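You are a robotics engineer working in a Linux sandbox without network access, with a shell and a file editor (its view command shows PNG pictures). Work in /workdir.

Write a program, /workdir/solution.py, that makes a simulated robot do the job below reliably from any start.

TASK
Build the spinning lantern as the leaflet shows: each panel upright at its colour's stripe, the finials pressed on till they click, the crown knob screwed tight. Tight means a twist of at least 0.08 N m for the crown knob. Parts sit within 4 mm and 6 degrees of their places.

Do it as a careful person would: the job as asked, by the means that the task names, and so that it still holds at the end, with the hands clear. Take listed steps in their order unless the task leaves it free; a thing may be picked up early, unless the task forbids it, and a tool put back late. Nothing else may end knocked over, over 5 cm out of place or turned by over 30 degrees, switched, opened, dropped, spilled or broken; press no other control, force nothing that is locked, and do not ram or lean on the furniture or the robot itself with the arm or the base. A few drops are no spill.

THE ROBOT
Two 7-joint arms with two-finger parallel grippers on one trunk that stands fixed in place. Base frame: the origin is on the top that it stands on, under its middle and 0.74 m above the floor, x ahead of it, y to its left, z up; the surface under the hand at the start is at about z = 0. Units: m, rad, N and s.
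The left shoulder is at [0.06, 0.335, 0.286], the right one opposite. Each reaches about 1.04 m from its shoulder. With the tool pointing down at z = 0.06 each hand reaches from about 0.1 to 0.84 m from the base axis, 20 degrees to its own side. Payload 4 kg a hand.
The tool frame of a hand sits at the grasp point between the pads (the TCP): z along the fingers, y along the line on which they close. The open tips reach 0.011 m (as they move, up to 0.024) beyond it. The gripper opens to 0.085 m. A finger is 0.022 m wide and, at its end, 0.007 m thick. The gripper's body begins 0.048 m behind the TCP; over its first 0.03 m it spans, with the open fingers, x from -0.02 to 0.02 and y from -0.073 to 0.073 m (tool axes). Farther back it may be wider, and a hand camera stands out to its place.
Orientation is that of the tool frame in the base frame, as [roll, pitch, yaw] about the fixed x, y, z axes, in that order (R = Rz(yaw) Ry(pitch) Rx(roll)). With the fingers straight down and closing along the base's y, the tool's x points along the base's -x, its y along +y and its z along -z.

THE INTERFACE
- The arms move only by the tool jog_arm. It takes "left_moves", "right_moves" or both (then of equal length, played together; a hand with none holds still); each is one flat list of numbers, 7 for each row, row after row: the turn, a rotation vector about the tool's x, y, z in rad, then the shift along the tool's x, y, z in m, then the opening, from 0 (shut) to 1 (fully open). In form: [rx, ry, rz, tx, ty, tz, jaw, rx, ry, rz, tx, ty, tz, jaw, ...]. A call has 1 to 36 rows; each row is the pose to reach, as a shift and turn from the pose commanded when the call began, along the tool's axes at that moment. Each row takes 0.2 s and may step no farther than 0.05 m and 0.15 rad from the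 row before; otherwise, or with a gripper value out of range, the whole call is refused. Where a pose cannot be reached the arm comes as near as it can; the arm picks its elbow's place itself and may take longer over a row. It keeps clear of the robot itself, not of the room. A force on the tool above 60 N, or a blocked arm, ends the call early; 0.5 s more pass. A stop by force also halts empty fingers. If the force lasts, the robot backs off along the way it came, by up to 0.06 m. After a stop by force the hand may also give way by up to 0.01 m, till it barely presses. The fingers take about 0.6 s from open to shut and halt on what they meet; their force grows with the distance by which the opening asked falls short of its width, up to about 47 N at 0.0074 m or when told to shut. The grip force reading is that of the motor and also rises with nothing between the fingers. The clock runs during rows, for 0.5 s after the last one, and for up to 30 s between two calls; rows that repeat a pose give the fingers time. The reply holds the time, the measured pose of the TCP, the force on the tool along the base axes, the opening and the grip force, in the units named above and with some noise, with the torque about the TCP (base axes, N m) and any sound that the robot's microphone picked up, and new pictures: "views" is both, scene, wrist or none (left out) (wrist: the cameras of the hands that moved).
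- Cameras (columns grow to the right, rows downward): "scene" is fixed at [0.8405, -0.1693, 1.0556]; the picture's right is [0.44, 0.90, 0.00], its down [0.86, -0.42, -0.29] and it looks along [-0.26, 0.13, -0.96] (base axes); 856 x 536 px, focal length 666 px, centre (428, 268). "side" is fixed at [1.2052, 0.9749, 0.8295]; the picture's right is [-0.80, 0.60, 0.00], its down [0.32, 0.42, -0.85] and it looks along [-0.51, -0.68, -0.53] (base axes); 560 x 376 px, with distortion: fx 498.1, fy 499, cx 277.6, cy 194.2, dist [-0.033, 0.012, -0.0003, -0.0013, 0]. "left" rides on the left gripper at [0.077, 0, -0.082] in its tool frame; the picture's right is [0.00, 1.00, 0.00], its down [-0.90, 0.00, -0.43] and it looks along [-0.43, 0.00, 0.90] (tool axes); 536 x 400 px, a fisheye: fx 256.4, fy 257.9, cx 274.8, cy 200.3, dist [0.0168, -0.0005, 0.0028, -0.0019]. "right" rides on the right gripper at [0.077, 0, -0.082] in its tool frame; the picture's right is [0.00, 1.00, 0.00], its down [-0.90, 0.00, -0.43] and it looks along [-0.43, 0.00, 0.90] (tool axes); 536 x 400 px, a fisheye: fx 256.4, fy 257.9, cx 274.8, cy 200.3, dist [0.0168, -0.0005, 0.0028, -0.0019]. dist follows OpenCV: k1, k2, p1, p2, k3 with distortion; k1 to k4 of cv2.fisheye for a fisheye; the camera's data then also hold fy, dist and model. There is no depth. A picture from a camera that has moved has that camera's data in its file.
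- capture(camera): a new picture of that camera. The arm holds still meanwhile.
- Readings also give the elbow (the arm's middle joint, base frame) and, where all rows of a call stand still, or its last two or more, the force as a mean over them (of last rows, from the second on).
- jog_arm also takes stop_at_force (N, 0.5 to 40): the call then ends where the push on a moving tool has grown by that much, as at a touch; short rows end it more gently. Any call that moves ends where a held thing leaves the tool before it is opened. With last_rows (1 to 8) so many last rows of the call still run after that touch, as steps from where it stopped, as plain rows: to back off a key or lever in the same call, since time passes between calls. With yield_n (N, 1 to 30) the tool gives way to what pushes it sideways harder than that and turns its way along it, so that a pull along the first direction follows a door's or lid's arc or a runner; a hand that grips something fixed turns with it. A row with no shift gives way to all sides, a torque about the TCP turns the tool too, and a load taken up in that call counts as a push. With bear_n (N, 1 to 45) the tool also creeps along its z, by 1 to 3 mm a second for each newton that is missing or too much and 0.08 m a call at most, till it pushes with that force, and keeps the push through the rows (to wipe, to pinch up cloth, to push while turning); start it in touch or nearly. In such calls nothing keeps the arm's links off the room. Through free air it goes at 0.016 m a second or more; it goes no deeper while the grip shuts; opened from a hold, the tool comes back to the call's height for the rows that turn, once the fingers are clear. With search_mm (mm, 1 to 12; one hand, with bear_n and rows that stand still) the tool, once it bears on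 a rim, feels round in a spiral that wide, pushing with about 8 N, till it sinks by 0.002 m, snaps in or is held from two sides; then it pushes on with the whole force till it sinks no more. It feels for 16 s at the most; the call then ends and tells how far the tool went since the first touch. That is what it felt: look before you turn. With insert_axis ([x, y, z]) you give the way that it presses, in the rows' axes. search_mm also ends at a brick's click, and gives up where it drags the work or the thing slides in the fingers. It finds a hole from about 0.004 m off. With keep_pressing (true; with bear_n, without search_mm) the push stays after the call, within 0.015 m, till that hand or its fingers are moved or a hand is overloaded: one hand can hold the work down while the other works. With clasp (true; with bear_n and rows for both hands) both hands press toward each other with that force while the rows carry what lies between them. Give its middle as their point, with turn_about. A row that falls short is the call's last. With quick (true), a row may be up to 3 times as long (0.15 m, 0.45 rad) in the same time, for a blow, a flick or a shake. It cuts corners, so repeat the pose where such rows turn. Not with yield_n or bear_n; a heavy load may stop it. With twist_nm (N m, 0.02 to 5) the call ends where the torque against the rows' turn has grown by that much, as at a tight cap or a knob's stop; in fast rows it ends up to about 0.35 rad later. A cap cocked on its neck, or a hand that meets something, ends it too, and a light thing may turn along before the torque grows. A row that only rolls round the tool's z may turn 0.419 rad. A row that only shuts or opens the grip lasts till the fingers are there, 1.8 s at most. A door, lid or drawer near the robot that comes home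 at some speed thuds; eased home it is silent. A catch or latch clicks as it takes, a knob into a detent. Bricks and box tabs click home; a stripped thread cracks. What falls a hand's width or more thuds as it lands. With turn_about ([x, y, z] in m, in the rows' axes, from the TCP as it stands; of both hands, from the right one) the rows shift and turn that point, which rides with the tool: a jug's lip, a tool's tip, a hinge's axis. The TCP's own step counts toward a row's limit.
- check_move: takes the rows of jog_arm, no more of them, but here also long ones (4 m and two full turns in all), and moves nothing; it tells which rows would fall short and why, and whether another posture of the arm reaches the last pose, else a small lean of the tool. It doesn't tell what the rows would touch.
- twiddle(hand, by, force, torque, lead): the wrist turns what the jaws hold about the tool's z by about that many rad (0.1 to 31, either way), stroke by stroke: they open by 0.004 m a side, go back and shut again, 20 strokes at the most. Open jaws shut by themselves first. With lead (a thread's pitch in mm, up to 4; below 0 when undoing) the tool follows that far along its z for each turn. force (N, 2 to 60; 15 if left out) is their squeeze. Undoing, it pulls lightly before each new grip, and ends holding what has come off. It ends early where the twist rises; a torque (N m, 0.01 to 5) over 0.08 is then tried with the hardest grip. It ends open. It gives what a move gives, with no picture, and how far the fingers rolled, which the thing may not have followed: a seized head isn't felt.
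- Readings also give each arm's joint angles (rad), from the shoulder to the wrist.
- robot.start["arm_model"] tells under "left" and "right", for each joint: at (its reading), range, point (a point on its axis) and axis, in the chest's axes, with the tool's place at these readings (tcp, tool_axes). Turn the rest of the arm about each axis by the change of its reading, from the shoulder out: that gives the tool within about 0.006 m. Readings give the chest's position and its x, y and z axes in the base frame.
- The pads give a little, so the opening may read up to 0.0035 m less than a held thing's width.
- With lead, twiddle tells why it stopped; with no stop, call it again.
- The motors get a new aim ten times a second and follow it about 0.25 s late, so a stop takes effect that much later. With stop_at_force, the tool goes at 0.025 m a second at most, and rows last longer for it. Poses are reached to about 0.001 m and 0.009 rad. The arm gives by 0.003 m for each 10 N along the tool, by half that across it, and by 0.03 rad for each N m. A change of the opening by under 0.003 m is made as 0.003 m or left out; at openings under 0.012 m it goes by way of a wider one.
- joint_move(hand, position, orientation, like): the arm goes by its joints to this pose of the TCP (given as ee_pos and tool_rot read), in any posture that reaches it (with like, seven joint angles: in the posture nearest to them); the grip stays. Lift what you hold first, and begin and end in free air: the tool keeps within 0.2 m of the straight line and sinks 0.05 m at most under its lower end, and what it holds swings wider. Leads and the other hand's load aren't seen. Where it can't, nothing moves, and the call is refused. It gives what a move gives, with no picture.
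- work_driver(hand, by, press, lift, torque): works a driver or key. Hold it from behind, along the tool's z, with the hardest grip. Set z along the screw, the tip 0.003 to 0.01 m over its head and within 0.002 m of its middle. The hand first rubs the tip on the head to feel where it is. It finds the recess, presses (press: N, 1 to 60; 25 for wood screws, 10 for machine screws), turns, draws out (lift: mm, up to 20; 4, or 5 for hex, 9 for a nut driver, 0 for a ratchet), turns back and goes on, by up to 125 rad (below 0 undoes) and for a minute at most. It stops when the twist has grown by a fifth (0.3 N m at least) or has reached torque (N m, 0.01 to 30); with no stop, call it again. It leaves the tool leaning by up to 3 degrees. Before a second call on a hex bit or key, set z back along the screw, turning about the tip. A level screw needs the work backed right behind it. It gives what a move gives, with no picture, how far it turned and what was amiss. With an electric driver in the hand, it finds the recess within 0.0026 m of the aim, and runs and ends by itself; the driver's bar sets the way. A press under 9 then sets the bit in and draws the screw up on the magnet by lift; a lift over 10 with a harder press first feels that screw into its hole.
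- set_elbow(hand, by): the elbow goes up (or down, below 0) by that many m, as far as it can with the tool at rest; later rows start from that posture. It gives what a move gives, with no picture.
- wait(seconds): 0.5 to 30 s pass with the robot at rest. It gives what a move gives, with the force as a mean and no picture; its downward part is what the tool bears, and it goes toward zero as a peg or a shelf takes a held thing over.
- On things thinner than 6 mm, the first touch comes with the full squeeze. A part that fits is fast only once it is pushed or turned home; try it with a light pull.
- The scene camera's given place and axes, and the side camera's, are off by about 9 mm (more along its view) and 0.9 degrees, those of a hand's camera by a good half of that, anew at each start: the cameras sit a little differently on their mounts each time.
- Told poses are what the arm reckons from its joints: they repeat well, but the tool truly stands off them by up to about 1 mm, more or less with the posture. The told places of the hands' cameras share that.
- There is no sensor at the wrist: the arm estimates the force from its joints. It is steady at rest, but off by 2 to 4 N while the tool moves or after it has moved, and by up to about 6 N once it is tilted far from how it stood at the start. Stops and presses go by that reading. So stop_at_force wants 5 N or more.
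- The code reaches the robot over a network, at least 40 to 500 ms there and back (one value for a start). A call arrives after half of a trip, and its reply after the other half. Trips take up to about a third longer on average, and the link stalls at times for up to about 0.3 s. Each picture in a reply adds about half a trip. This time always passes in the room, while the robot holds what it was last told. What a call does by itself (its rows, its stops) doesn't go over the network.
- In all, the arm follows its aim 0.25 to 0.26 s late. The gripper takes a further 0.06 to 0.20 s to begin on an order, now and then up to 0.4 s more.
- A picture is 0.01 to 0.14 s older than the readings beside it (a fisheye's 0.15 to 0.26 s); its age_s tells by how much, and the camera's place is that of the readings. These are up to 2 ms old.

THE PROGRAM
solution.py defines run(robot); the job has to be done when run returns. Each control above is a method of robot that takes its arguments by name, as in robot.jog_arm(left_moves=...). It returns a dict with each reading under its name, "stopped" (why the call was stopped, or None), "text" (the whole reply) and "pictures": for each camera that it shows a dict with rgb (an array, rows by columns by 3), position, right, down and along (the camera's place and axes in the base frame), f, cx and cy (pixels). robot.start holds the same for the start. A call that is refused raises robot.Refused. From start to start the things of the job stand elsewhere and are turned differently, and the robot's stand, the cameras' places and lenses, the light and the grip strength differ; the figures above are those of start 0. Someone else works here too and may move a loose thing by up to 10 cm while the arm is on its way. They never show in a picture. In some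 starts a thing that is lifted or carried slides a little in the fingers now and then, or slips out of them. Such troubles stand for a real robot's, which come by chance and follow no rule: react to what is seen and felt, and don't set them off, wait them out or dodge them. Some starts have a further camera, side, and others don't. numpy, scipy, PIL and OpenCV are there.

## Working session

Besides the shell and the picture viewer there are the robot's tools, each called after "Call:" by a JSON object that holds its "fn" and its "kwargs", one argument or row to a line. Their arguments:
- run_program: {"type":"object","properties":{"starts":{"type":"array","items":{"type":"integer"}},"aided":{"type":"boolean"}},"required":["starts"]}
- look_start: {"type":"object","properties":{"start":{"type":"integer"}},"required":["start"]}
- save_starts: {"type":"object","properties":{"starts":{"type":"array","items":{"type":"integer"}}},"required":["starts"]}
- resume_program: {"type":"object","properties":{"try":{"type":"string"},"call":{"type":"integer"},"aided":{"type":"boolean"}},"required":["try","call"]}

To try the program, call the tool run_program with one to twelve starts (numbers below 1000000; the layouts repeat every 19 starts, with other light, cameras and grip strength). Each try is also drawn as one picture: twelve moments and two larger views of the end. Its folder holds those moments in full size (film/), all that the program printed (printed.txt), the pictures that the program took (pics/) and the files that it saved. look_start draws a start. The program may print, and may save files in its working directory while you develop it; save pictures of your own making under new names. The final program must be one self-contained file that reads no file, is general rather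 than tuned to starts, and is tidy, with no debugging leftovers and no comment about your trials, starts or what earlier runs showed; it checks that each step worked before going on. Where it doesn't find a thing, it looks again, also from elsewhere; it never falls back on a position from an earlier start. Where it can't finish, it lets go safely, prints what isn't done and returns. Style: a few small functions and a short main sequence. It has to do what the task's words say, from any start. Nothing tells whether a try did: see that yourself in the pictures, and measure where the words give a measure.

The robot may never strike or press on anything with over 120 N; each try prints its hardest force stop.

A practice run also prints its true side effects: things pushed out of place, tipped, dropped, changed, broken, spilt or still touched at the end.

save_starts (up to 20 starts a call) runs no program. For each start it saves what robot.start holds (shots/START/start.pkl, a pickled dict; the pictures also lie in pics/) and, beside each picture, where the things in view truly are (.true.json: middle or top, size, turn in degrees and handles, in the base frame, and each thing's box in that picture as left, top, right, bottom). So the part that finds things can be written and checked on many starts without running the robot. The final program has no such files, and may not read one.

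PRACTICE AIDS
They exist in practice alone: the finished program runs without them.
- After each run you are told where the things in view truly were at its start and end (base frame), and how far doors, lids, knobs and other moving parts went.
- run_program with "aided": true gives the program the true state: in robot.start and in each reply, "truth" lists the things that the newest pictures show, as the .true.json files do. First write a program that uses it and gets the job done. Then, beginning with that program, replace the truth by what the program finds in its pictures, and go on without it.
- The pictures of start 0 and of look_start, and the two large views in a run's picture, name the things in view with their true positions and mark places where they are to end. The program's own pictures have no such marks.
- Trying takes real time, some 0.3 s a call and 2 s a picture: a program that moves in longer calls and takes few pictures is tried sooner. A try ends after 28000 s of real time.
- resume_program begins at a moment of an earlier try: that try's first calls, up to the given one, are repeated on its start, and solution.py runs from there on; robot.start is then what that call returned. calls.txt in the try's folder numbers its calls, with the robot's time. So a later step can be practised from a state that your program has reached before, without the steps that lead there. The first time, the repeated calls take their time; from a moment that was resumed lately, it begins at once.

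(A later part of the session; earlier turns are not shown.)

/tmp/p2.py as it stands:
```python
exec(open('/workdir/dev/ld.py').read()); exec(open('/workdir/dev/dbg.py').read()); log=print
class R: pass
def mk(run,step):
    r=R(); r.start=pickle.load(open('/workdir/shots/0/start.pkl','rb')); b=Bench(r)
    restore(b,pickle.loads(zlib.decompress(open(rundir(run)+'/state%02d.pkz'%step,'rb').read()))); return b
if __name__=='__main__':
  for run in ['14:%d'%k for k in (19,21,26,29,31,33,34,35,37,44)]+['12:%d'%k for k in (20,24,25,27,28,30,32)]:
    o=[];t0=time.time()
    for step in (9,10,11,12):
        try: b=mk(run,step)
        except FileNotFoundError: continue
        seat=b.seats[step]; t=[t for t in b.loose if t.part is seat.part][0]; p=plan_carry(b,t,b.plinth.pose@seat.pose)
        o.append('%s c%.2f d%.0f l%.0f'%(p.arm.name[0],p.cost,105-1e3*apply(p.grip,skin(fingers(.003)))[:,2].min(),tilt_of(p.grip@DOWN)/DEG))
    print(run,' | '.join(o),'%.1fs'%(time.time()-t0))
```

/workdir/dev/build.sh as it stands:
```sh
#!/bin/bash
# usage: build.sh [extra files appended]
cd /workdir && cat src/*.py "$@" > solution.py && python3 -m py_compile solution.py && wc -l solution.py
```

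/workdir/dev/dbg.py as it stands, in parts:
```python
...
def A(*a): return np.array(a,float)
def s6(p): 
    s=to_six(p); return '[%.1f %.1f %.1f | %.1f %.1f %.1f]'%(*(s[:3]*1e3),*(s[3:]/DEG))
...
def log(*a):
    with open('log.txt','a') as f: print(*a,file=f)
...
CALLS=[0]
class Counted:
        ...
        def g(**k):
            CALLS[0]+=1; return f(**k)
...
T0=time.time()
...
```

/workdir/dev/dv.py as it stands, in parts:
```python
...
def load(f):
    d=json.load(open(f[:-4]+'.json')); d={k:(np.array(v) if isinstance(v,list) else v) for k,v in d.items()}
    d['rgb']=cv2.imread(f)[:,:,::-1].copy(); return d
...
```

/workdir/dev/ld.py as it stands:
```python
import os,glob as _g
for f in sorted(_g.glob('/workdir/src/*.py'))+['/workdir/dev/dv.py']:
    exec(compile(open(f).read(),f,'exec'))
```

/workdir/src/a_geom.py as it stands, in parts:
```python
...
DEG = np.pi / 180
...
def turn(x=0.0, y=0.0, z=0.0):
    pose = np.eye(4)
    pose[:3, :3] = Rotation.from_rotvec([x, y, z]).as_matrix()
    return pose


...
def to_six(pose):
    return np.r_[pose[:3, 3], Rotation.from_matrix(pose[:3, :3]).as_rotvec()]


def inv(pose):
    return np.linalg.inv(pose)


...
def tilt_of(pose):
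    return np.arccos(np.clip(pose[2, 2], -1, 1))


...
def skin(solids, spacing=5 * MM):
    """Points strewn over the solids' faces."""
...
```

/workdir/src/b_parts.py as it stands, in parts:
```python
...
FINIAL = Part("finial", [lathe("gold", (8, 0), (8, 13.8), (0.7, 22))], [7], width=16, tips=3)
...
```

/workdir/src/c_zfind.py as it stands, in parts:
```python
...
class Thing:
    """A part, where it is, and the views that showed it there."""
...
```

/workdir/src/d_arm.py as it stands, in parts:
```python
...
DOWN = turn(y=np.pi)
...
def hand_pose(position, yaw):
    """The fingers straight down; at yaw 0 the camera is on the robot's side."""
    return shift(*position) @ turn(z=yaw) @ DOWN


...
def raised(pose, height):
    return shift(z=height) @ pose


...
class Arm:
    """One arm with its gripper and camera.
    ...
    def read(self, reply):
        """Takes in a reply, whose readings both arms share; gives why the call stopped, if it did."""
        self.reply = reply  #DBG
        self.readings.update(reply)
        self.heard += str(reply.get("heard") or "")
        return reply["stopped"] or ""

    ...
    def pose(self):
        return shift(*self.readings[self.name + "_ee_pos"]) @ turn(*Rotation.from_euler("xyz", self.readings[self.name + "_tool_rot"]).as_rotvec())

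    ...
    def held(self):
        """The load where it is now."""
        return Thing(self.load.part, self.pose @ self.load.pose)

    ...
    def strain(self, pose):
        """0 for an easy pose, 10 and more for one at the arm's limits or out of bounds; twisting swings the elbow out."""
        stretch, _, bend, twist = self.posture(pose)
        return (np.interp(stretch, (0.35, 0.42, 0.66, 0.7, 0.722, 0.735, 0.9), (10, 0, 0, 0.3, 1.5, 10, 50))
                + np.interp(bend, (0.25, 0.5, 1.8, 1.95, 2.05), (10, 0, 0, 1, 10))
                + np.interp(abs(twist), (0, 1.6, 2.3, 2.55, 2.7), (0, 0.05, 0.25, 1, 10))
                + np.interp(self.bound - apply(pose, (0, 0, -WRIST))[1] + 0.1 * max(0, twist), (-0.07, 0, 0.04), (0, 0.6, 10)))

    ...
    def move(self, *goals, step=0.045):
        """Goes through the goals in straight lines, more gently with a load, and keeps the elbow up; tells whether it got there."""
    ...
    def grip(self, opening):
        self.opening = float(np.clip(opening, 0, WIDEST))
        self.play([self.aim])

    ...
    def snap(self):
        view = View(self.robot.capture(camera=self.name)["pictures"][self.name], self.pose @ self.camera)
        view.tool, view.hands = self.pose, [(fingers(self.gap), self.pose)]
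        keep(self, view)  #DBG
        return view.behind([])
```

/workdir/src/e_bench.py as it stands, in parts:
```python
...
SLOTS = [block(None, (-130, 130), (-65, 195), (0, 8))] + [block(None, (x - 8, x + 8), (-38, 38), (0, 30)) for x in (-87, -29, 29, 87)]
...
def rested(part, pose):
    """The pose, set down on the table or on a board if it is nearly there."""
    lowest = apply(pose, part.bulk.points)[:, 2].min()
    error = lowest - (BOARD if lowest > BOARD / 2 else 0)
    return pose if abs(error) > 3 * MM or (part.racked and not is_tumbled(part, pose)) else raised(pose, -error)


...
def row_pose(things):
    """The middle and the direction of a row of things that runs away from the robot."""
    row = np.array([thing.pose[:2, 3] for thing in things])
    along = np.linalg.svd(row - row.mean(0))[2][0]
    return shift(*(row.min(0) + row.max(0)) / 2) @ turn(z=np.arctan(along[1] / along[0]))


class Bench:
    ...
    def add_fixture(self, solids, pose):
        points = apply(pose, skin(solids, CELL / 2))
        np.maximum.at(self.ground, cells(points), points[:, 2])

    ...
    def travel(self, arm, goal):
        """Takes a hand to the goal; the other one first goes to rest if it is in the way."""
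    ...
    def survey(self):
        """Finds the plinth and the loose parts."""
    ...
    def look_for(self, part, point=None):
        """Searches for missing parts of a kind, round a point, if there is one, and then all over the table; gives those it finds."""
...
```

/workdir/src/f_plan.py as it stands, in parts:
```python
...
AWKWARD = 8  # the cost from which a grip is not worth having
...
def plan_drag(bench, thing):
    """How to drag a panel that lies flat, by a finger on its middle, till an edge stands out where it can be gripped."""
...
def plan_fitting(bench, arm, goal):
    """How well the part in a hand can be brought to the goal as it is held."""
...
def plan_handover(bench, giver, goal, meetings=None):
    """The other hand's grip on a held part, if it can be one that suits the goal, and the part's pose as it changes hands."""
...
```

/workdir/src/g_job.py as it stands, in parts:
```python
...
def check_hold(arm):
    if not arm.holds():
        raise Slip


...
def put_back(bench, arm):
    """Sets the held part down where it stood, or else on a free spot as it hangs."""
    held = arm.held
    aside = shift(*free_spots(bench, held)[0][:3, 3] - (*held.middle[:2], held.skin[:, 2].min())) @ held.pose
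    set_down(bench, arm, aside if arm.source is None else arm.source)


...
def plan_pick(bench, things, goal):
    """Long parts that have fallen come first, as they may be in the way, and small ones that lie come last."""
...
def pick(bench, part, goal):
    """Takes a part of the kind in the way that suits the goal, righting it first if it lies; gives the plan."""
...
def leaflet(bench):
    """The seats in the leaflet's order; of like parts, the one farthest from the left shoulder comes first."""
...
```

```bash
cd /workdir; cat > /tmp/p5.py <<'E'
exec(open('/tmp/p2.py').read().split("if __name__")[0])
def setp(a,pose):
    a.aim=pose; a.readings[a.name+'_ee_pos']=pose[:3,3]; a.readings[a.name+'_tool_rot']=Rotation.from_matrix(pose[:3,:3]).as_euler('xyz')
def fixground(b):
    if b.board is None: b.board=row_pose([t for t in mk(RUN,0).loose if t.part.flat])
    b.ground[(b.ground>.0195)&(b.ground<.0205)&(np.arange(b.ground.shape[0])[:,None]>160)]=.008; b.add_fixture(SLOTS,b.board)
def chain(b,t,goal):
    t0=time.time(); p=plan_pick(b,[t],goal); h=t.pose@p.grip.pose
    d=lambda g: 'hold %s'%s6(g.hold@DOWN)
    print('  pick',p.arm.name,'cost %.2f own %.2f open %.0f'%(p.cost,p.grip.cost,p.grip.opening*1e3),'lean %.0f'%(tilt_of(h@DOWN)/DEG),'slant %.0f'%(np.linalg.norm(to_six(inv(p.grip.pose)@p.grip.hold)[3:])/DEG),d(p.grip),'%.1fs'%(time.time()-t0))
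    if p.cost>1.5*AWKWARD and t.part.flat:
        q=plan_drag(b,t); print('  drag',q and (q.arm.name,round(q.cost,2),((Thing(t.part,q.goal).middle-t.middle)*1e3).round()),'%.1fs'%(time.time()-t0))
        if not q: return
        t.pose=q.goal; return chain(b,t,goal)
    a=p.arm; a.load=Thing(t.part,inv(p.grip.hold)); a.span=p.grip.span; setp(a,raised(h,.11)); b.loose.remove(t)
    for _ in range(4):
        t0=time.time(); q=plan_handover(b,a,goal); setp(a,q.goal@inv(a.load.pose)); f=plan_fitting(b,a,goal)
        print('    direct %.1f'%f.cost,'| handover %.2f'%q.cost,'giver',s6(a.aim@DOWN),'taker',s6(q.goal@q.grip.pose@DOWN),d(q.grip),'%.1fs'%(time.time()-t0))
        if f.cost<=AWKWARD: return
        a.load=None; a=q.arm; a.load=Thing(t.part,inv(q.grip.pose)); a.span=q.grip.span; setp(a,q.goal@q.grip.pose)
        f=plan_fitting(b,a,goal)
        if f.cost<=AWKWARD: print('    then direct %.1f'%f.cost); return
if __name__=='__main__':
  F=pickle.load(open('/tmp/fallen.pkl','rb'))
  for RUN,step in (('12:22',9),('12:44',10),('14:23',10),('14:36',9),('16:46',12)):
    b=mk(RUN,step); fixground(b); seat=b.seats[step]; t=[t for t in b.loose if t.part is seat.part][0]; t.pose=rested(t.part,F[RUN]); print(RUN,seat.part.name)
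    chain(b,t,b.plinth.pose@seat.pose)
  b=mk('16:55',16)
  for t in b.loose:
    if t.part is FINIAL:
        p=plan_pick(b,[t],b.plinth.pose@b.seats[16].pose); print(s6(t.pose),p.cost,p.grip.cost,p.grip.span,s6(p.grip.pose))
E
ls runs/016_start55/state*|tail -1; python3 /tmp/p5.py
```

```text
runs/016_start55/state17.pkz
12:22 blue panel
  pick right cost 1.29 own 1.08 open 15 lean 3 slant 25 hold [0.0 -30.0 115.4 | -0.0 -0.0 -90.0] 0.5s
    direct 2.2 | handover 9.08 giver [520.0 -73.0 250.0 | 11.8 11.8 -89.4] taker [520.0 19.1 209.5 | -58.1 -58.1 -75.7] hold [0.0 48.4 52.5 | -69.3 -69.3 -69.3] 1.1s
12:44 green panel
  pick right cost 4.30 own 2.97 open 45 lean 24 slant 65 hold [-0.0 -59.4 22.5 | 69.3 -69.3 69.3] 0.5s
    direct 27.8 | handover 0.38 giver [520.0 -25.0 250.0 | 58.1 -58.1 75.7] taker [520.0 31.6 301.6 | -19.6 19.6 88.4] hold [-0.0 -18.1 87.0 | -7.9 7.9 89.8] 0.8s
    then direct 0.2
14:23 green panel
  pick right cost 2.22 own 1.77 open 18 lean 6 slant 42 hold [0.0 30.0 120.4 | -0.0 -0.0 -90.0] 0.4s
    direct 10.2 | handover 9.09 giver [520.0 -75.2 250.0 | 35.2 -35.2 84.9] taker [520.0 28.3 257.4 | -35.2 -35.2 -84.9] hold [-0.0 -48.4 52.5 | 69.3 -69.3 69.3] 1.0s
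    direct 29.7 | handover 0.40 giver [520.0 -75.2 250.0 | -35.2 -35.2 -84.9] taker [520.0 -146.6 227.3 | 27.4 -27.4 86.9] hold [0.0 18.1 87.0 | 7.9 7.9 -89.8] 0.9s
    then direct 0.2
14:36 blue panel
  pick right cost 4.44 own 2.99 open 34 lean 25 slant 65 hold [0.0 64.4 52.5 | -69.3 69.3 69.3] 0.4s
    direct 46.2 | handover 0.53 giver [520.0 -75.5 250.0 | 11.8 11.8 -89.4] taker [520.0 -20.8 179.2 | -50.5 -50.5 -79.3] hold [-0.0 -18.1 87.0 | -7.9 7.9 89.8] 0.9s
    then direct 0.2
16:46 red panel
  pick left cost 5.86 own 4.24 open 35 lean 20 slant 73 hold [0.0 68.9 52.5 | -69.3 -69.3 -69.3] 0.4s
    direct 27.7 | handover 0.40 giver [520.0 24.9 250.0 | -35.2 -35.2 -84.9] taker [520.0 -61.1 212.8 | 27.4 -27.4 86.9] hold [-0.0 -18.1 87.0 | -7.9 7.9 89.8] 0.7s
    then direct 0.2
[664.2 303.5 16.0 | -37.6 -84.2 -37.6] 2.963536565819633 2.2 0.016 [19.5 -0.0 1.3 | 109.6 -0.0 -142.8]
[680.5 214.9 16.0 | 2.4 -90.0 2.4] 4.614058223132696 4.5 0.022 [17.2 0.0 11.0 | -69.3 -69.3 69.3]
```

```bash
cd /workdir; cat > dev/x_drop.py <<'E'
# harness: drops long parts on purpose, to practise picking them up again (no lantern is built)
ORDER=[9,5,10,2]; TRIALS=1
_take=Arm.take
SHOOT=[False]
def take(self,part,span):
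    if SHOOT[0]: self.snap()
    r=_take(self,part,span)
    if SHOOT[0]: self.snap()
    return r
Arm.take=take
def drop(bench,arm,rng,seat,gentle):
    part=arm.load.part; goal=bench.plinth.pose@seat.pose
    far=bench.board[1,3]+.06 if part.flat else bench.plinth.pose[1,3]+.3
    near=bench.plinth.pose[1,3]+(-.08 if part.flat else .08)
    p=A(rng.uniform(.5,.62),rng.uniform(*sorted((far,near))),0)
    if gentle and part.flat: p[1]=bench.board[1,3]+.12
    hand=raised(hand_pose(p,np.pi+rng.uniform(-1.2,1.2)),arm.pose[2,3]-arm.held.skin[:,2].min()+(0.02 if gentle else rng.uniform(.05,.14)))
    bench.travel(arm,hand); check_hold(arm); log('DROP',part.name,s6(arm.held.pose)); arm.load=None; arm.grip(.05); arm.move(raised(arm.aim,.03))
    bench.look_for(part,arm.pose[:3,3])
def build(bench):
    bench.survey(); bench.seats=leaflet(bench); rng=np.random.default_rng(int(abs(bench.plinth.pose[0,3])*1e7))
    for k,i in enumerate(ORDER):
        seat=bench.seats[i]; part=seat.part; goal=bench.plinth.pose@seat.pose; log('STEP',i,part.name,'call',CALLS[0],'wall %.0f'%(time.time()-T0))
        try:
            SHOOT[0]=False; plan=pick(bench,part,goal); src=plan.thing.pose
            for t in range(TRIALS):
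                drop(bench,plan.arm,rng,seat,k==2); SHOOT[0]=True
                plan=pick(bench,part,goal); log('SALVAGED',part.name)
            a=plan.arm; a.source=min((src@turn(z=y) for y in (0,np.pi)),key=lambda s:a.strain(s@inv(a.load.pose))); put_back(bench,a)
        except (Trouble,Slip) as t:
            log('FAILED',part.name,repr(t))
            for a in bench.arms:
                if a.load: a.load=None; a.grip(.04)
E
dev/build.sh dev/dbg.py dev/x_drop.py
```

```text
1803 solution.py
```

Call:
{"fn": "run_program", "kwargs": {
  "starts": [0,3,7]
}}

```text
start 0: the program ran to its end; ended at 730 s after 362 calls; force stops 3, the hardest at 69 N; side effects: none; picture: runs/017_start0/film.png
truly, at the start (base frame, m): lantern plinth middle [0.578, -0.002, 0.013], turned -10.0 degrees; battery tea light middle [0.665, -0.22, 0.019], turned 90.0 degrees; battery tea light middle [0.707, -0.144, 0.015], turned 28.0 degrees; lantern spindle middle [0.534, 0.159, 0.068], turned 89.0 degrees; picture drum middle [0.588, -0.147, 0.028], turned -58.0 degrees; vane wheel middle [0.487, -0.19, 0.018], turned 90.0 degrees; grooved post middle [0.638, 0.156, 0.082], turned 89.0 degrees; grooved post middle [0.586, 0.157, 0.082], turned 89.0 degrees; grooved post middle [0.482, 0.16, 0.082], turned 89.0 degrees; grooved post middle [0.43, 0.161, 0.082], turned 89.0 degrees; red lantern panel middle [0.65, -0.325, 0.061], turned 90.0 degrees; yellow lantern panel middle [0.592, -0.325, 0.061], turned 90.0 degrees; green lantern panel middle [0.534, -0.325, 0.061], turned 90.0 degrees; blue lantern panel middle [0.476, -0.325, 0.061], turned 90.0 degrees; roof frame middle [0.482, 0.391, 0.023], turned -143.0 degrees; corner finial middle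 [0.641, 0.216, 0.019], turned 89.0 degrees
truly, at the end (base frame, m): lantern plinth middle [0.578, -0.002, 0.013], turned -10.0 degrees; battery tea light middle [0.666, -0.21, 0.019], turned 91.0 degrees; battery tea light middle [0.707, -0.144, 0.015], turned 30.0 degrees; lantern spindle middle [0.486, 0.286, 0.016], turned 22.0 degrees; picture drum middle [0.585, -0.132, 0.028], turned -57.0 degrees; vane wheel middle [0.487, -0.184, 0.018], turned 91.0 degrees; grooved post middle [0.683, 0.076, 0.009], turned -136.0 degrees; grooved post middle [0.593, 0.17, 0.082], turned 89.0 degrees; grooved post middle [0.489, 0.171, 0.082], turned 89.0 degrees; grooved post middle [0.437, 0.172, 0.082], turned 89.0 degrees; red lantern panel middle [0.657, -0.317, 0.061], turned 91.0 degrees; yellow lantern panel middle [0.594, -0.327, 0.06], turned 91.0 degrees; green lantern panel middle [0.406, -0.224, 0.01], turned 86.0 degrees; blue lantern panel middle [0.564, -0.187, 0.034], turned 175.0 degrees; roof frame middle [0.486, 0.402, 0.023], turned -142.0 degrees; corner finial middle [0.639, 0.253, 0.016], turned -39.0 degrees

start 3: the program ran to its end; ended at 773 s after 338 calls; force stops 0; side effects: none; picture: runs/017_start3/film.png
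truly, at the start (base frame, m): lantern plinth middle [0.555, 0.004, 0.013], turned 25.0 degrees; battery tea light middle [0.678, -0.187, 0.019], turned -101.0 degrees; battery tea light middle [0.705, -0.293, 0.016], turned 168.0 degrees; lantern spindle middle [0.565, 0.17, 0.068], turned 90.0 degrees; picture drum middle [0.581, -0.187, 0.028], turned 94.0 degrees; vane wheel middle [0.476, -0.166, 0.018], turned -178.0 degrees; grooved post middle [0.669, 0.17, 0.082], turned 90.0 degrees; grooved post middle [0.617, 0.17, 0.082], turned 90.0 degrees; grooved post middle [0.513, 0.17, 0.082], turned 90.0 degrees; grooved post middle [0.461, 0.17, 0.082], turned 90.0 degrees; red lantern panel middle [0.653, -0.317, 0.061], turned 94.0 degrees; yellow lantern panel middle [0.595, -0.321, 0.061], turned 94.0 degrees; green lantern panel middle [0.537, -0.325, 0.061], turned 94.0 degrees; blue lantern panel middle [0.479, -0.328, 0.061], turned 94.0 degrees; roof frame middle [0.503, 0.294, 0.023], turned 63.0 degrees; corner finial middle [0.67, 0.23, 0.019], turned 90.0 degrees
truly, at the end (base frame, m): lantern plinth middle [0.555, 0.004, 0.013], turned 25.0 degrees; battery tea light middle [0.678, -0.188, 0.019], turned -101.0 degrees; battery tea light middle [0.705, -0.293, 0.016], turned 169.0 degrees; lantern spindle middle [0.437, 0.118, 0.008], turned 80.0 degrees; picture drum middle [0.581, -0.187, 0.028], turned 94.0 degrees; vane wheel middle [0.476, -0.166, 0.018], turned -178.0 degrees; grooved post middle [0.669, 0.17, 0.082], turned -90.0 degrees; grooved post middle [0.617, 0.17, 0.082], turned 90.0 degrees; grooved post middle [0.513, 0.17, 0.082], turned 90.0 degrees; grooved post middle [0.461, 0.17, 0.082], turned 90.0 degrees; red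 lantern panel middle [0.652, -0.317, 0.061], turned 94.0 degrees; yellow lantern panel middle [0.594, -0.321, 0.061], turned 94.0 degrees; green lantern panel middle [0.44, -0.005, 0.02], turned 79.0 degrees; blue lantern panel middle [0.365, -0.317, 0.014], turned 55.0 degrees; roof frame middle [0.503, 0.294, 0.023], turned 63.0 degrees; corner finial middle [0.67, 0.23, 0.019], turned 90.0 degrees

start 7: the program ran to its end; ended at 616 s after 314 calls; force stops 0; side effects: ln blue on the floor; picture: runs/017_start7/film.png
truly, at the start (base frame, m): lantern plinth middle [0.534, 0.061, 0.013], turned -23.0 degrees; battery tea light middle [0.697, -0.208, 0.016], turned -35.0 degrees; battery tea light middle [0.683, -0.116, 0.019], turned 99.0 degrees; lantern spindle middle [0.555, 0.222, 0.068], turned 91.0 degrees; picture drum middle [0.581, -0.139, 0.028], turned 90.0 degrees; vane wheel middle [0.46, -0.111, 0.018], turned 47.0 degrees; grooved post middle [0.659, 0.223, 0.082], turned 91.0 degrees; grooved post middle [0.607, 0.223, 0.082], turned 91.0 degrees; grooved post middle [0.503, 0.221, 0.082], turned 91.0 degrees; grooved post middle [0.451, 0.221, 0.082], turned 91.0 degrees; red lantern panel middle [0.644, -0.274, 0.061], turned 90.0 degrees; yellow lantern panel middle [0.586, -0.274, 0.061], turned 90.0 degrees; green lantern panel middle [0.528, -0.273, 0.061], turned 90.0 degrees; blue lantern panel middle [0.47, -0.273, 0.061], turned 90.0 degrees; roof frame middle [0.472, 0.377, 0.023], turned -151.0 degrees; corner finial middle [0.66, 0.283, 0.019], turned 91.0 degrees
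truly, at the end (base frame, m): lantern plinth middle [0.534, 0.061, 0.013], turned -23.0 degrees; battery tea light middle [0.697, -0.208, 0.016], turned -34.0 degrees; battery tea light middle [0.683, -0.116, 0.019], turned 99.0 degrees; lantern spindle middle [0.585, 0.258, 0.025], turned -165.0 degrees; picture drum middle [0.581, -0.139, 0.028], turned 90.0 degrees; vane wheel middle [0.46, -0.111, 0.018], turned 47.0 degrees; grooved post middle [0.659, 0.223, 0.082], turned 91.0 degrees; grooved post middle [0.608, 0.223, 0.082], turned 180.0 degrees; grooved post middle [0.503, 0.221, 0.082], turned 90.0 degrees; grooved post middle [0.451, 0.221, 0.082], turned 91.0 degrees; red lantern panel middle [0.643, -0.274, 0.061], turned 90.0 degrees; yellow lantern panel middle [0.585, -0.274, 0.061], turned 90.0 degrees; green lantern panel middle [0.526, -0.273, 0.06], turned 90.0 degrees; blue lantern panel middle [0.862, -0.988, -0.738], turned -175.0 degrees; roof frame middle [0.472, 0.377, 0.023], turned -151.0 degrees; corner finial middle [0.66, 0.283, 0.019], turned 91.0 degrees
```

```bash
cd /workdir; for k in 0 3 7; do echo "=== $k"; grep -E "STEP|DROP|PICK|DRAG|HANDOVER|SALVAGED|FAILED|!|tumbled|found (blue|green|post|spindle)|fitting|Trace|Error|TROUBLE" runs/017_start$k/log.txt | sed -n '/STEP/,$p' | cut -c1-230; done
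```

```text
=== 0
STEP 9 blue panel call 64 wall 156
PICK blue panel right cost 0.14 grip [-0.0 -21.0 85.4 | -127.3 127.3 0.0] open 15 own 0.0 hold [-0.0 -21.0 85.4 | -127.3 127.3 0.0] at [477.3 -325.2 8.0 | -0.0 -1.2 -0.1] goal [524.2 7.1 26.0 | -0.0 -0.0 170.2]
DROP blue panel [565.5 -214.4 131.6 | -0.0 0.0 144.1]
   tumbled? blue panel [579.5 -97.2 17.0 | 62.2 -47.0 81.1] 0.84 0.42/615
   tumbled? blue panel [618.7 -152.6 141.9 | -165.7 -17.6 32.5] 0.61 0.25/382
   tumbled? blue panel [638.7 -147.5 120.8 | -1.9 1.8 -172.5] 0.35 0.13/451
   tumbled? blue panel [532.1 -143.9 32.6 | -5.1 80.5 6.2] 0.62 0.39/618
   tumbled? blue panel [567.4 -143.0 82.2 | -2.2 63.3 6.7] 0.39 0.22/563
   tumbled? blue panel [635.9 -201.8 180.3 | -79.7 -83.9 -82.6] 0.35 0.17/412
   tumbled? blue panel [624.5 34.0 170.4 | 41.6 -145.9 67.6] 0.64 0.30/107
   tumbled? blue panel [694.6 88.9 216.1 | 17.2 -137.4 56.9] 0.40 0.31/78
   tumbled? blue panel [599.1 -34.3 100.3 | -13.8 -55.3 -51.7] 0.09 0.22/148
   tumbled? blue panel [532.2 -144.4 32.4 | -112.3 -6.9 -132.9] 0.64 0.39/622
   tumbled? blue panel [636.6 -158.7 200.7 | -66.1 -142.5 -75.7] 0.37 0.13/275
   tumbled? blue panel [649.1 -132.7 89.2 | 132.4 9.8 -115.9] 0.31 0.28/559
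   tumbled? blue panel [579.2 -3.0 120.8 | -97.0 28.9 -132.3] 0.56 0.31/85
   tumbled? blue panel [702.1 85.2 214.0 | 127.6 59.0 -73.3] 0.35 0.35/92
   tumbled? blue panel [601.9 -35.7 111.3 | -66.9 -12.0 75.9] 0.06 0.22/159
FAILED blue panel Trouble('no blue panel was found')
STEP 5 post call 114 wall 382
PICK post left cost 0.62 grip [-5.6 0.0 112.7 | 177.3 -0.0 31.3] open 30 own 0.6 hold [-5.6 0.0 112.7 | 177.3 -0.0 31.3] at [638.8 156.1 10.0 | 0.1 -0.0 -1.5] goal [623.2 -65.8 10.0 | 0.0 -0.0 -9.8]
DROP post [525.5 126.8 164.7 | -4.9 19.5 27.6]
   tumbled? post [685.7 104.6 124.3 | 13.9 172.1 -22.0] 0.63 0.49/41
   tumbled? post [658.4 106.3 124.1 | 109.1 135.1 -14.7] 0.56 0.21/94
   tumbled? post [645.3 139.8 233.8 | 161.6 -10.5 27.9] 0.42 0.57/91
found post [645.3 139.8 233.8 | 161.6 -10.5 27.9] 0
PICK post left cost 2.27 grip [-0.0 -12.7 46.7 | -54.3 -54.3 -77.6] open 30 own 1.2 hold [-0.0 -12.7 46.7 | -54.3 -54.3 -77.6] at [645.3 139.8 233.8 | 161.6 -10.5 27.9] goal False
  ! not sighted
   tumbled? post [594.4 94.5 10.0 | 122.6 -13.3 123.2] 0.43 0.93/311
found post [594.4 94.5 10.0 | 122.6 -13.3 123.2] 0
PICK post left cost 19.27 grip [10.4 0.0 55.0 | -0.0 -90.0 -0.0] open 30 own 1.0 hold [10.4 0.0 55.0 | -0.0 -90.0 -0.0] at [594.4 94.5 9.3 | 122.6 -13.3 123.2] goal False
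  ! grab failed
PICK post right cost 20.66 grip [12.7 0.0 31.7 | 0.0 -70.0 0.0] open 30 own 1.6 hold [12.7 0.0 31.7 | 0.0 -70.0 0.0] at [594.4 94.3 9.3 | 122.6 -13.3 123.0] goal False
  ! grab failed
PICK post left cost 22.42 grip [-0.0 -12.7 46.7 | -54.3 -54.3 -77.6] open 30 own 1.2 hold [-0.0 -12.7 46.7 | -54.3 -54.3 -77.6] at [594.4 94.2 9.3 | 122.6 -13.4 123.1] goal False
  ! not sighted
   tumbled? post [734.2 68.6 7.3 | -121.9 11.2 122.1] 0.30 0.79/300
   tumbled? post [734.2 68.6 7.2 | -121.9 11.4 122.2] 0.20 0.80/300
   tumbled? post [584.7 99.4 60.0 | -7.1 94.2 -19.8] 0.11 0.24/368
   tumbled? post [594.3 93.3 7.1 | -52.0 82.3 -65.8] 0.78 0.80/214
found post [594.3 93.3 7.1 | -52.0 82.3 -65.8] 0
PICK post left cost 22.19 grip [-10.4 0.0 55.0 | 127.3 -0.0 127.3] open 30 own 1.0 hold [-10.4 0.0 55.0 | 127.3 -0.0 127.3] at [594.3 93.3 7.1 | -52.0 82.3 -65.8] goal False
  ! grab failed
PICK post left cost 22.70 grip [-12.7 0.0 31.7 | 103.2 -0.0 147.4] open 30 own 1.6 hold [-12.7 0.0 31.7 | 103.2 -0.0 147.4] at [594.1 92.3 6.6 | -51.9 82.4 -66.0] goal False
  ! grab failed
PICK post left cost 22.91 grip [11.8 0.0 39.3 | 0.0 -50.0 0.0] open 30 own 1.8 hold [11.8 0.0 39.3 | 0.0 -50.0 0.0] at [594.2 92.3 6.5 | -52.0 82.3 -66.0] goal False
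  ! not sighted
   tumbled? post [609.5 162.0 145.9 | 61.6 -151.0 -32.8] 0.33 0.44/80
   tumbled? post [594.4 93.9 8.4 | 74.2 61.5 62.0] 0.28 0.84/310
   tumbled? post [491.5 247.3 20.6 | 97.8 17.0 65.5] 0.20 0.35/158
   tumbled? post [594.3 93.9 8.7 | -59.7 78.5 -73.0] 0.78 0.87/211
found post [594.3 93.9 8.7 | -59.7 78.5 -73.0] 0
PICK post left cost 22.99 grip [11.8 0.0 39.3 | 0.0 -50.0 0.0] open 30 own 1.8 hold [11.8 0.0 39.3 | 0.0 -50.0 0.0] at [594.3 93.9 9.7 | -59.7 78.5 -73.0] goal False
  ! grab failed
PICK post right cost 23.30 grip [10.4 0.0 70.0 | -0.0 -90.0 -0.0] open 30 own 1.4 hold [10.4 0.0 70.0 | -0.0 -90.0 -0.0] at [594.3 93.9 9.7 | -59.7 78.5 -73.0] goal False
  ! not sighted
   tumbled? post [618.6 105.5 8.7 | 76.9 53.2 46.6] 0.33 0.71/311
found post [618.6 105.5 8.7 | 76.9 53.2 46.6] 0
PICK post left cost 19.53 grip [0.0 10.4 55.0 | 69.3 -69.3 69.3] open 30 own 1.0 hold [0.0 10.4 55.0 | 69.3 -69.3 69.3] at [618.6 105.5 9.8 | 76.9 53.2 46.6] goal False
  ! grab failed
FAILED post Trouble('the post could not be picked up')
STEP 10 green panel call 236 wall 742
PICK green panel right cost 0.42 grip [0.0 23.9 87.0 | 122.0 -122.0 10.7] open 15 own 0.1 hold [0.0 23.9 87.0 | 122.0 -122.0 10.7] at [535.6 -325.0 8.0 | 0.1 -1.4 -0.0] goal [587.8 51.9 26.0 | -0.0 -0.0 80.2]
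DROP green panel [575.8 -210.9 78.4 | 10.1 3.6 39.9]
   tumbled? green panel [547.2 -226.5 27.7 | 23.6 87.3 13.7] 0.89 0.75/496
found green panel [547.2 -226.5 27.7 | 23.6 87.3 13.7] 0
PICK green panel right cost 3.07 grip [-7.4 30.0 82.5 | 107.3 -33.8 107.3] open 47 own 2.3 hold [0.0 48.4 82.5 | 69.3 -69.3 69.3] at [547.2 -226.5 29.4 | 23.6 87.3 13.7] goal False
  ! grab failed
PICK green panel right cost 3.43 grip [-11.4 51.1 82.5 | 98.9 -44.0 98.9] open 22 own 2.2 hold [0.0 59.4 82.5 | 69.3 -69.3 69.3] at [547.3 -226.5 29.9 | 23.6 87.5 13.7] goal False
HANDOVER to left cost 0.22 grip [-0.0 -21.0 85.4 | -127.3 127.3 0.0] hand [519.7 -152.1 176.3 | -59.3 -58.8 -75.6]
   fitting cost 0.15
SALVAGED green panel
FAILED green panel Trouble("the left arm's way is blocked")
STEP 2 spindle call 304 wall 989
PICK spindle left cost 0.36 grip [0.0 0.0 92.5 | 173.9 46.6 -0.0] open 17 own 0.0 hold [0.0 0.0 92.5 | 173.9 46.6 -0.0] at [534.5 158.8 8.0 | 0.3 0.1 -1.6] goal [578.4 -2.3 8.5 | 0.0 -0.0 -69.8]
  ! not sighted
found spindle [541.0 170.9 8.0 | 0.1 0.3 0.3] 0.73
PICK spindle left cost 0.32 grip [0.0 -0.0 92.5 | -178.5 23.5 0.0] open 17 own 0.0 hold [0.0 -0.0 92.5 | -178.5 23.5 0.0] at [541.0 170.9 8.0 | 0.1 0.3 0.3] goal [578.4 -2.3 8.5 | 0.0 -0.0 -24.8]
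DROP spindle [568.9 225.1 136.5 | 0.2 -0.0 43.5]
   tumbled? spindle [718.5 232.1 127.4 | -58.8 65.3 88.7] 0.74 0.36/138
   tumbled? spindle [720.4 230.7 120.8 | 77.5 45.1 -53.0] 0.76 0.40/120
   tumbled? spindle [713.0 228.7 145.9 | 14.8 119.7 -124.0] 0.78 0.36/131
   tumbled? spindle [752.5 52.2 10.8 | -21.7 24.6 102.3] 0.75 0.16/30
   tumbled? spindle [754.3 540.0 7.4 | 89.4 -27.4 24.0] 0.83 0.38/154
   tumbled? spindle [755.1 404.0 2.0 | 75.5 53.8 -59.3] 0.81 0.39/170
   tumbled? spindle [753.1 -116.0 13.8 | 91.2 27.0 -26.9] 0.78 0.40/179
   tumbled? spindle [755.3 -13.8 -0.6 | -86.4 7.3 11.6] 0.85 0.41/89
   tumbled? spindle [752.2 -152.9 22.2 | 83.0 -42.0 39.0] 0.85 0.38/186
   tumbled? spindle [754.7 145.5 -1.2 | -21.7 9.2 59.4] 0.72 0.23/77
   tumbled? spindle [616.0 634.1 2.4 | 82.7 -62.3 -79.5] 0.77 0.19/231
   tumbled? spindle [754.7 309.5 6.9 | 76.8 -60.8 56.4] 0.84 0.39/165
   tumbled? spindle [755.2 -268.8 -0.0 | -78.4 56.1 57.1] 0.86 0.41/173
   tumbled? spindle [752.8 -114.5 17.0 | 17.9 115.5 -124.2] 0.79 0.40/181
   tumbled? spindle [754.4 94.3 5.4 | 74.8 -61.7 58.3] 0.86 0.44/92
FAILED spindle Trouble('no spindle was found')
=== 3
STEP 9 blue panel call 66 wall 174
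PICK blue panel right cost 0.18 grip [-0.0 -21.0 85.4 | -127.3 127.3 0.0] open 15 own 0.0 hold [-0.0 -21.0 85.4 | -127.3 127.3 0.0] at [480.8 -327.8 8.0 | 0.1 -1.8 3.7] goal [507.0 -19.1 26.0 | 0.0 -0.0 -155.0]
DROP blue panel [497.3 -114.1 113.4 | 0.2 0.1 140.6]
   tumbled? blue panel [394.2 -233.1 101.8 | -71.0 24.6 -114.0] 0.34 0.18/301
   tumbled? blue panel [519.3 -123.3 226.4 | 119.1 27.9 -61.4] 0.07 0.15/449
   tumbled? blue panel [335.7 -251.5 24.3 | -38.5 12.9 -127.2] 0.03 0.35/173
   tumbled? blue panel [419.7 -372.8 41.7 | -94.2 9.0 36.1] 0.51 0.20/233
   tumbled? blue panel [490.4 -299.9 63.0 | -17.4 -47.4 90.7] 0.18 0.14/268
   tumbled? blue panel [478.0 -281.2 177.2 | 86.9 73.2 -59.9] 0.12 0.17/358
   tumbled? blue panel [567.9 40.4 216.3 | 105.3 85.4 -66.5] 0.26 0.37/65
   tumbled? blue panel [500.8 37.4 194.7 | 54.9 -73.2 27.7] 0.07 0.46/35
   tumbled? blue panel [741.7 578.5 230.1 | 13.9 -147.7 -31.7] 0.01 0.03/103
   tumbled? blue panel [353.8 -324.5 -9.5 | 6.4 35.7 51.0] 0.51 0.23/209
   tumbled? blue panel [409.8 -304.1 73.3 | 69.6 11.9 130.6] 0.17 0.18/442
   tumbled? blue panel [503.9 -292.9 206.4 | 25.9 -139.8 9.2] 0.13 0.12/332
   tumbled? blue panel [542.8 -20.7 181.4 | -104.3 5.8 -106.5] 0.24 0.35/59
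   tumbled? blue panel [522.2 36.4 167.5 | -56.0 -87.8 126.1] 0.07 0.32/63
   tumbled? blue panel [756.5 650.3 156.0 | 17.7 -63.8 66.2] 0.01 0.10/86
FAILED blue panel Trouble('no blue panel was found')
STEP 5 post call 116 wall 400
PICK post left cost 0.44 grip [-2.8 0.0 111.9 | 179.3 -0.0 15.7] open 30 own 0.1 hold [-2.8 0.0 111.9 | 179.3 -0.0 15.7] at [669.9 169.9 10.0 | -0.1 0.2 -0.1] goal [630.0 -22.4 10.0 | -0.0 -0.0 -65.0]
DROP post [584.5 112.8 79.4 | -2.5 9.7 30.0]
   tumbled? post [578.6 151.2 45.2 | -103.0 9.3 -15.1] 0.34 0.92/217
found post [578.6 151.2 45.2 | -103.0 9.3 -15.1] 0
PICK post left cost 1.82 grip [-0.0 -10.4 70.0 | -69.3 -69.3 -69.3] open 30 own 1.4 hold [-0.0 -10.4 70.0 | -69.3 -69.3 -69.3] at [578.6 151.2 45.9 | -103.0 9.3 -15.1] goal False
HANDOVER to right cost 13.14 grip [11.8 0.0 24.3 | 0.0 -50.0 0.0] hand [495.9 -194.1 285.7 | -8.0 25.3 -178.0]
   fitting cost 58.08
HANDOVER to left cost 1.11 grip [2.8 0.0 111.9 | -0.0 -170.0 -0.0] hand [519.8 14.7 248.9 | -58.2 -58.2 -75.7]
   fitting cost 0.29
SALVAGED post
STEP 10 green panel call 179 wall 701
PICK green panel right cost 0.14 grip [0.0 21.0 85.4 | -127.3 127.3 0.0] open 15 own 0.0 hold [0.0 21.0 85.4 | -127.3 127.3 0.0] at [538.3 -324.4 8.0 | -0.0 -1.5 3.7] goal [533.6 54.0 26.0 | -0.0 0.0 115.0]
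DROP green panel [563.6 -220.8 158.2 | -0.0 0.2 28.9]
   tumbled? green panel [481.0 -107.3 85.5 | -143.6 72.6 37.6] 0.66 0.37/243
   tumbled? green panel [508.7 -72.8 89.9 | 21.7 -41.6 112.5] 0.30 0.18/477
   tumbled? green panel [554.0 -178.9 224.9 | -133.2 66.9 67.1] 0.09 0.17/546
   tumbled? green panel [470.5 -95.7 15.1 | -39.6 -87.6 -63.1] 0.55 0.80/308
found green panel [470.5 -95.7 15.1 | -39.6 -87.6 -63.1] 0
PICK green panel left cost 5.88 grip [16.4 -0.0 17.3 | -56.6 -56.6 76.5] open 50 own 4.1 hold [-0.0 -0.0 -15.4 | 0.0 0.0 90.0] at [470.5 -95.7 15.3 | -39.6 -87.6 -63.1] goal False
  ! grab failed
PICK green panel left cost 5.72 grip [16.4 -0.0 17.3 | -56.6 -56.6 76.5] open 50 own 4.1 hold [-0.0 -0.0 -15.4 | 0.0 0.0 90.0] at [472.7 -95.4 15.4 | -39.5 -88.0 -63.0] goal False
  ! not sighted
   tumbled? green panel [463.8 -78.4 16.3 | -39.3 -88.0 -63.6] 0.90 0.79/402
found green panel [463.8 -78.4 16.3 | -39.3 -88.0 -63.6] 0
PICK green panel left cost 5.84 grip [17.4 -0.0 6.7 | -50.5 -50.5 79.3] open 34 own 3.7 hold [-0.0 -0.0 -15.4 | 0.0 0.0 90.0] at [463.8 -78.4 15.8 | -39.3 -88.0 -63.6] goal False
  ! grab failed
PICK green panel left cost 5.82 grip [17.4 -0.0 6.7 | -50.5 -50.5 79.3] open 34 own 3.7 hold [-0.0 -0.0 -15.4 | 0.0 0.0 90.0] at [463.6 -78.5 15.9 | -39.5 -88.3 -63.4] goal False
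  ! not sighted
   tumbled? green panel [447.7 -48.2 17.0 | -40.1 -87.9 -63.9] 0.92 0.79/387
found green panel [447.7 -48.2 17.0 | -40.1 -87.9 -63.9] 0
PICK green panel left cost 7.89 grip [17.6 -0.0 -4.7 | -42.9 -42.9 82.4] open 20 own 3.7 hold [-0.0 -0.0 -18.4 | 0.0 0.0 90.0] at [447.7 -48.2 15.6 | -40.1 -87.9 -63.9] goal False
HANDOVER to right cost 0.66 grip [0.0 18.1 87.0 | -122.0 -122.0 -10.7] hand [513.9 -171.0 205.7 | 69.2 -72.4 64.1]
FAILED green panel Trouble("the right arm's way is blocked")
STEP 2 spindle call 273 wall 1026
PICK spindle left cost 0.62 grip [-0.0 -0.0 92.5 | -46.6 173.9 0.0] open 17 own 0.0 hold [-0.0 -0.0 92.5 | -46.6 173.9 0.0] at [566.3 170.0 8.0 | -0.2 0.0 -3.1] goal [556.9 4.1 8.5 | -0.0 0.0 115.0]
DROP spindle [502.9 151.0 198.8 | 0.0 0.2 166.9]
   tumbled? spindle [368.6 72.2 55.5 | -39.5 -101.8 -95.0] 0.67 0.30/190
   tumbled? spindle [376.9 106.7 9.7 | -42.8 83.0 -21.7] 0.65 0.57/233
found spindle [376.9 106.7 9.7 | -42.8 83.0 -21.7] 0
PICK spindle left cost 19.16 grip [10.5 0.0 36.0 | -0.0 -90.0 -0.0] open 22 own 1.0 hold [10.5 0.0 36.0 | -0.0 -90.0 -0.0] at [376.9 106.7 10.8 | -123.1 -14.2 -117.6] goal False
  ! not sighted
   tumbled? spindle [374.0 -75.3 174.3 | -91.6 61.2 4.2] 0.74 0.21/257
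   tumbled? spindle [481.2 38.3 102.7 | 137.9 3.1 -28.7] 0.73 0.28/137
   tumbled? spindle [362.8 4.6 47.7 | -25.0 31.2 -41.6] 0.67 0.38/110
   tumbled? spindle [753.6 -11.1 21.8 | -29.8 15.3 55.5] 0.72 0.24/34
   tumbled? spindle [426.8 80.4 146.5 | 1.2 3.4 -58.0] 0.72 0.31/97
   tumbled? spindle [754.9 524.2 -0.5 | -86.5 -9.4 -9.8] 0.79 0.30/104
   tumbled? spindle [752.6 147.7 3.3 | 38.7 -25.8 63.2] 0.76 0.19/27
   tumbled? spindle [741.2 56.0 145.9 | 26.4 173.9 -4.3] 0.73 0.39/73
   tumbled? spindle [755.4 -163.3 -0.3 | -63.5 77.1 81.0] 0.81 0.40/159
   tumbled? spindle [750.0 -49.0 45.9 | -78.6 49.2 51.8] 0.74 0.42/72
   tumbled? spindle [754.1 72.3 29.1 | 58.4 83.1 -89.3] 0.80 0.37/73
   tumbled? spindle [747.2 -46.4 67.1 | -42.2 30.7 63.6] 0.79 0.14/21
   tumbled? spindle [755.0 11.2 -0.6 | -77.1 -42.0 -42.1] 0.82 0.42/86
   tumbled? spindle [752.4 -14.6 23.7 | -77.3 60.8 60.5] 0.81 0.40/88
   tumbled? spindle [753.8 -236.1 8.9 | -39.3 49.2 105.9] 0.75 0.38/172
FAILED spindle Trouble('no spindle was found')
=== 7
STEP 9 blue panel call 63 wall 144
PICK blue panel right cost 0.22 grip [0.0 21.0 85.4 | -127.3 127.3 0.0] open 15 own 0.0 hold [0.0 21.0 85.4 | -127.3 127.3 0.0] at [472.0 -273.0 8.0 | -0.1 -1.9 -0.3] goal [483.1 82.8 26.0 | 0.0 -0.0 156.9]
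DROP blue panel [616.4 -180.3 132.8 | 0.1 -0.0 52.0]
   tumbled? blue panel [723.4 -336.1 152.2 | -90.1 -8.0 -8.0] 0.02 0.21/125
   tumbled? blue panel [721.0 -249.7 161.6 | -16.4 4.2 179.1] 0.00 0.24/107
   tumbled? blue panel [475.9 -29.8 146.8 | 19.8 34.2 -117.1] 0.00 0.11/123
   tumbled? blue panel [742.1 -526.2 52.0 | -4.6 95.7 128.8] 0.10 0.10/104
   tumbled? blue panel [703.6 -420.6 218.9 | -158.5 27.6 -38.9] 0.06 0.07/186
   tumbled? blue panel [755.5 -526.0 -27.9 | 6.1 90.7 141.6] 0.01 0.14/111
   tumbled? blue panel [769.7 15.2 133.1 | 136.1 78.5 -69.9] 0.04 0.11/45
   tumbled? blue panel [715.7 36.4 183.2 | -41.7 85.2 73.0] 0.03 0.10/130
   tumbled? blue panel [405.8 189.7 124.8 | -8.5 7.2 -77.3] 0.02 0.16/209
   tumbled? blue panel [743.9 -531.6 40.4 | -4.0 94.5 130.2] 0.12 0.09/100
   tumbled? blue panel [716.0 -427.5 201.0 | 22.5 154.5 12.5] 0.08 0.06/165
   tumbled? blue panel [737.4 -333.9 101.3 | 0.8 162.3 8.2] 0.01 0.07/209
   tumbled? blue panel [740.1 25.1 87.7 | -8.4 -6.6 3.8] 0.04 0.14/47
   tumbled? blue panel [718.6 -37.9 71.3 | -3.5 59.8 62.1] 0.02 0.11/32
   tumbled? blue panel [694.8 114.9 241.8 | -136.2 103.1 -50.6] 0.02 0.18/116
FAILED blue panel Trouble('no blue panel was found')
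STEP 5 post call 111 wall 339
PICK post left cost 0.17 grip [-2.8 0.0 111.9 | 179.3 -0.0 15.7] open 30 own 0.1 hold [-2.8 0.0 111.9 | 179.3 -0.0 15.7] at [608.2 222.9 10.0 | 0.2 -0.1 0.4] goal [562.7 -10.9 10.0 | 0.0 0.0 -23.1]
DROP post [593.1 216.8 80.5 | 3.3 9.8 -36.8]
   tumbled? post [717.9 175.1 124.8 | 132.7 100.4 -4.6] 0.55 0.40/40
   tumbled? post [685.9 200.6 204.5 | 25.0 173.9 -17.2] 0.40 0.31/94
   tumbled? post [621.9 183.9 7.6 | 77.9 54.6 58.7] 0.28 0.94/207
   tumbled? post [620.8 184.5 9.4 | 76.2 56.3 56.7] 0.62 0.92/186
found post [620.8 184.5 9.4 | 76.2 56.3 56.7] 0
PICK post left cost 9.82 grip [0.0 16.9 70.0 | 69.3 -69.3 69.3] open 30 own 1.6 hold [0.0 16.9 70.0 | 69.3 -69.3 69.3] at [620.8 184.5 8.9 | 76.2 56.3 56.7] goal False
   fitting cost 26.82
HANDOVER to right cost 3.33 grip [8.2 -0.0 112.6 | -173.9 0.0 46.6] hand [528.2 -66.1 269.5 | -40.3 62.8 -151.1]
   fitting cost 0.08
SALVAGED post
STEP 10 green panel call 183 wall 627
PICK green panel right cost 0.65 grip [0.0 23.9 87.0 | 122.0 122.0 -10.7] open 15 own 0.1 hold [0.0 23.9 87.0 | 122.0 122.0 -10.7] at [530.0 -273.2 8.0 | -0.1 -1.9 -0.2] goal [555.2 111.8 26.0 | 0.0 -0.0 66.9]
DROP green panel [530.1 -156.1 91.7 | 8.9 -6.2 -70.2]
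   tumbled? green panel [479.4 -218.2 36.4 | 132.7 18.3 -93.8] 0.66 0.78/298
found green panel [479.4 -218.2 36.4 | 132.7 18.3 -93.8] 0
PICK green panel right cost 4.05 grip [-13.8 -30.0 14.3 | -50.5 50.5 -79.3] open 45 own 3.7 hold [-0.0 -30.0 -10.4 | 0.0 -0.0 -90.0] at [479.4 -218.2 36.4 | 132.7 18.3 -93.8] goal False
  ! grab failed
PICK green panel right cost 4.05 grip [-13.8 -30.0 14.3 | -50.5 50.5 -79.3] open 45 own 3.7 hold [-0.0 -30.0 -10.4 | 0.0 -0.0 -90.0] at [478.9 -218.1 36.0 | 132.3 18.6 -93.3] goal False
  ! not sighted
   tumbled? green panel [464.0 -223.8 32.1 | 18.7 -105.4 21.9] 0.84 0.76/364
found green panel [464.0 -223.8 32.1 | 18.7 -105.4 21.9] 0
PICK green panel right cost 4.29 grip [13.7 30.0 5.1 | -42.9 -42.9 82.4] open 32 own 3.3 hold [-0.0 30.0 -10.4 | 0.0 0.0 90.0] at [464.0 -223.8 32.1 | 18.7 -105.4 21.9] goal False
HANDOVER to left cost 0.58 grip [-0.0 -23.9 87.0 | -122.0 -122.0 -10.7] hand [524.8 -5.8 270.3 | -76.4 -73.5 -69.1]
   fitting cost 0.00
SALVAGED green panel
STEP 2 spindle call 264 wall 884
PICK spindle left cost 0.23 grip [0.0 0.0 92.5 | 173.9 46.6 -0.0] open 17 own 0.0 hold [0.0 0.0 92.5 | 173.9 46.6 -0.0] at [555.2 223.6 8.0 | 0.9 0.6 -3.5] goal [533.7 61.2 8.5 | 0.0 0.0 -53.1]
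DROP spindle [515.4 221.0 202.1 | 0.0 -0.2 17.5]
   tumbled? spindle [666.7 376.0 87.5 | 72.8 41.3 -55.6] 0.63 0.36/110
   tumbled? spindle [438.3 178.9 176.8 | -31.0 -136.0 26.2] 0.53 0.30/101
   tumbled? spindle [657.4 242.1 127.7 | -18.6 122.8 116.4] 0.57 0.36/120
   tumbled? spindle [752.4 -53.8 5.9 | -81.7 -44.6 -44.0] 0.81 0.31/66
   tumbled? spindle [754.8 647.4 2.6 | 83.8 23.8 -28.7] 0.82 0.37/84
   tumbled? spindle [749.9 -54.0 27.1 | -92.4 -4.9 -4.5] 0.83 0.38/70
   tumbled? spindle [751.1 -362.4 35.6 | -23.7 10.6 62.4] 0.69 0.19/106
   tumbled? spindle [754.0 147.4 8.1 | 80.3 55.3 -54.4] 0.84 0.42/73
   tumbled? spindle [751.7 128.4 27.2 | 78.9 61.4 -58.5] 0.77 0.40/81
   tumbled? spindle [701.2 184.9 153.8 | 53.3 -0.1 170.8] 0.75 0.07/131
   tumbled? spindle [755.2 -17.8 -0.9 | -85.3 -14.6 -12.0] 0.81 0.44/71
   tumbled? spindle [752.5 92.7 22.0 | 80.6 -44.4 41.8] 0.83 0.36/76
   tumbled? spindle [756.4 -142.8 -1.5 | -52.4 89.2 94.3] 0.83 0.40/154
   tumbled? spindle [749.3 -271.3 61.5 | -103.7 -64.8 -40.7] 0.74 0.35/170
   tumbled? spindle [754.8 110.5 8.5 | 72.7 -67.6 62.9] 0.77 0.43/89
FAILED spindle Trouble('no spindle was found')
```

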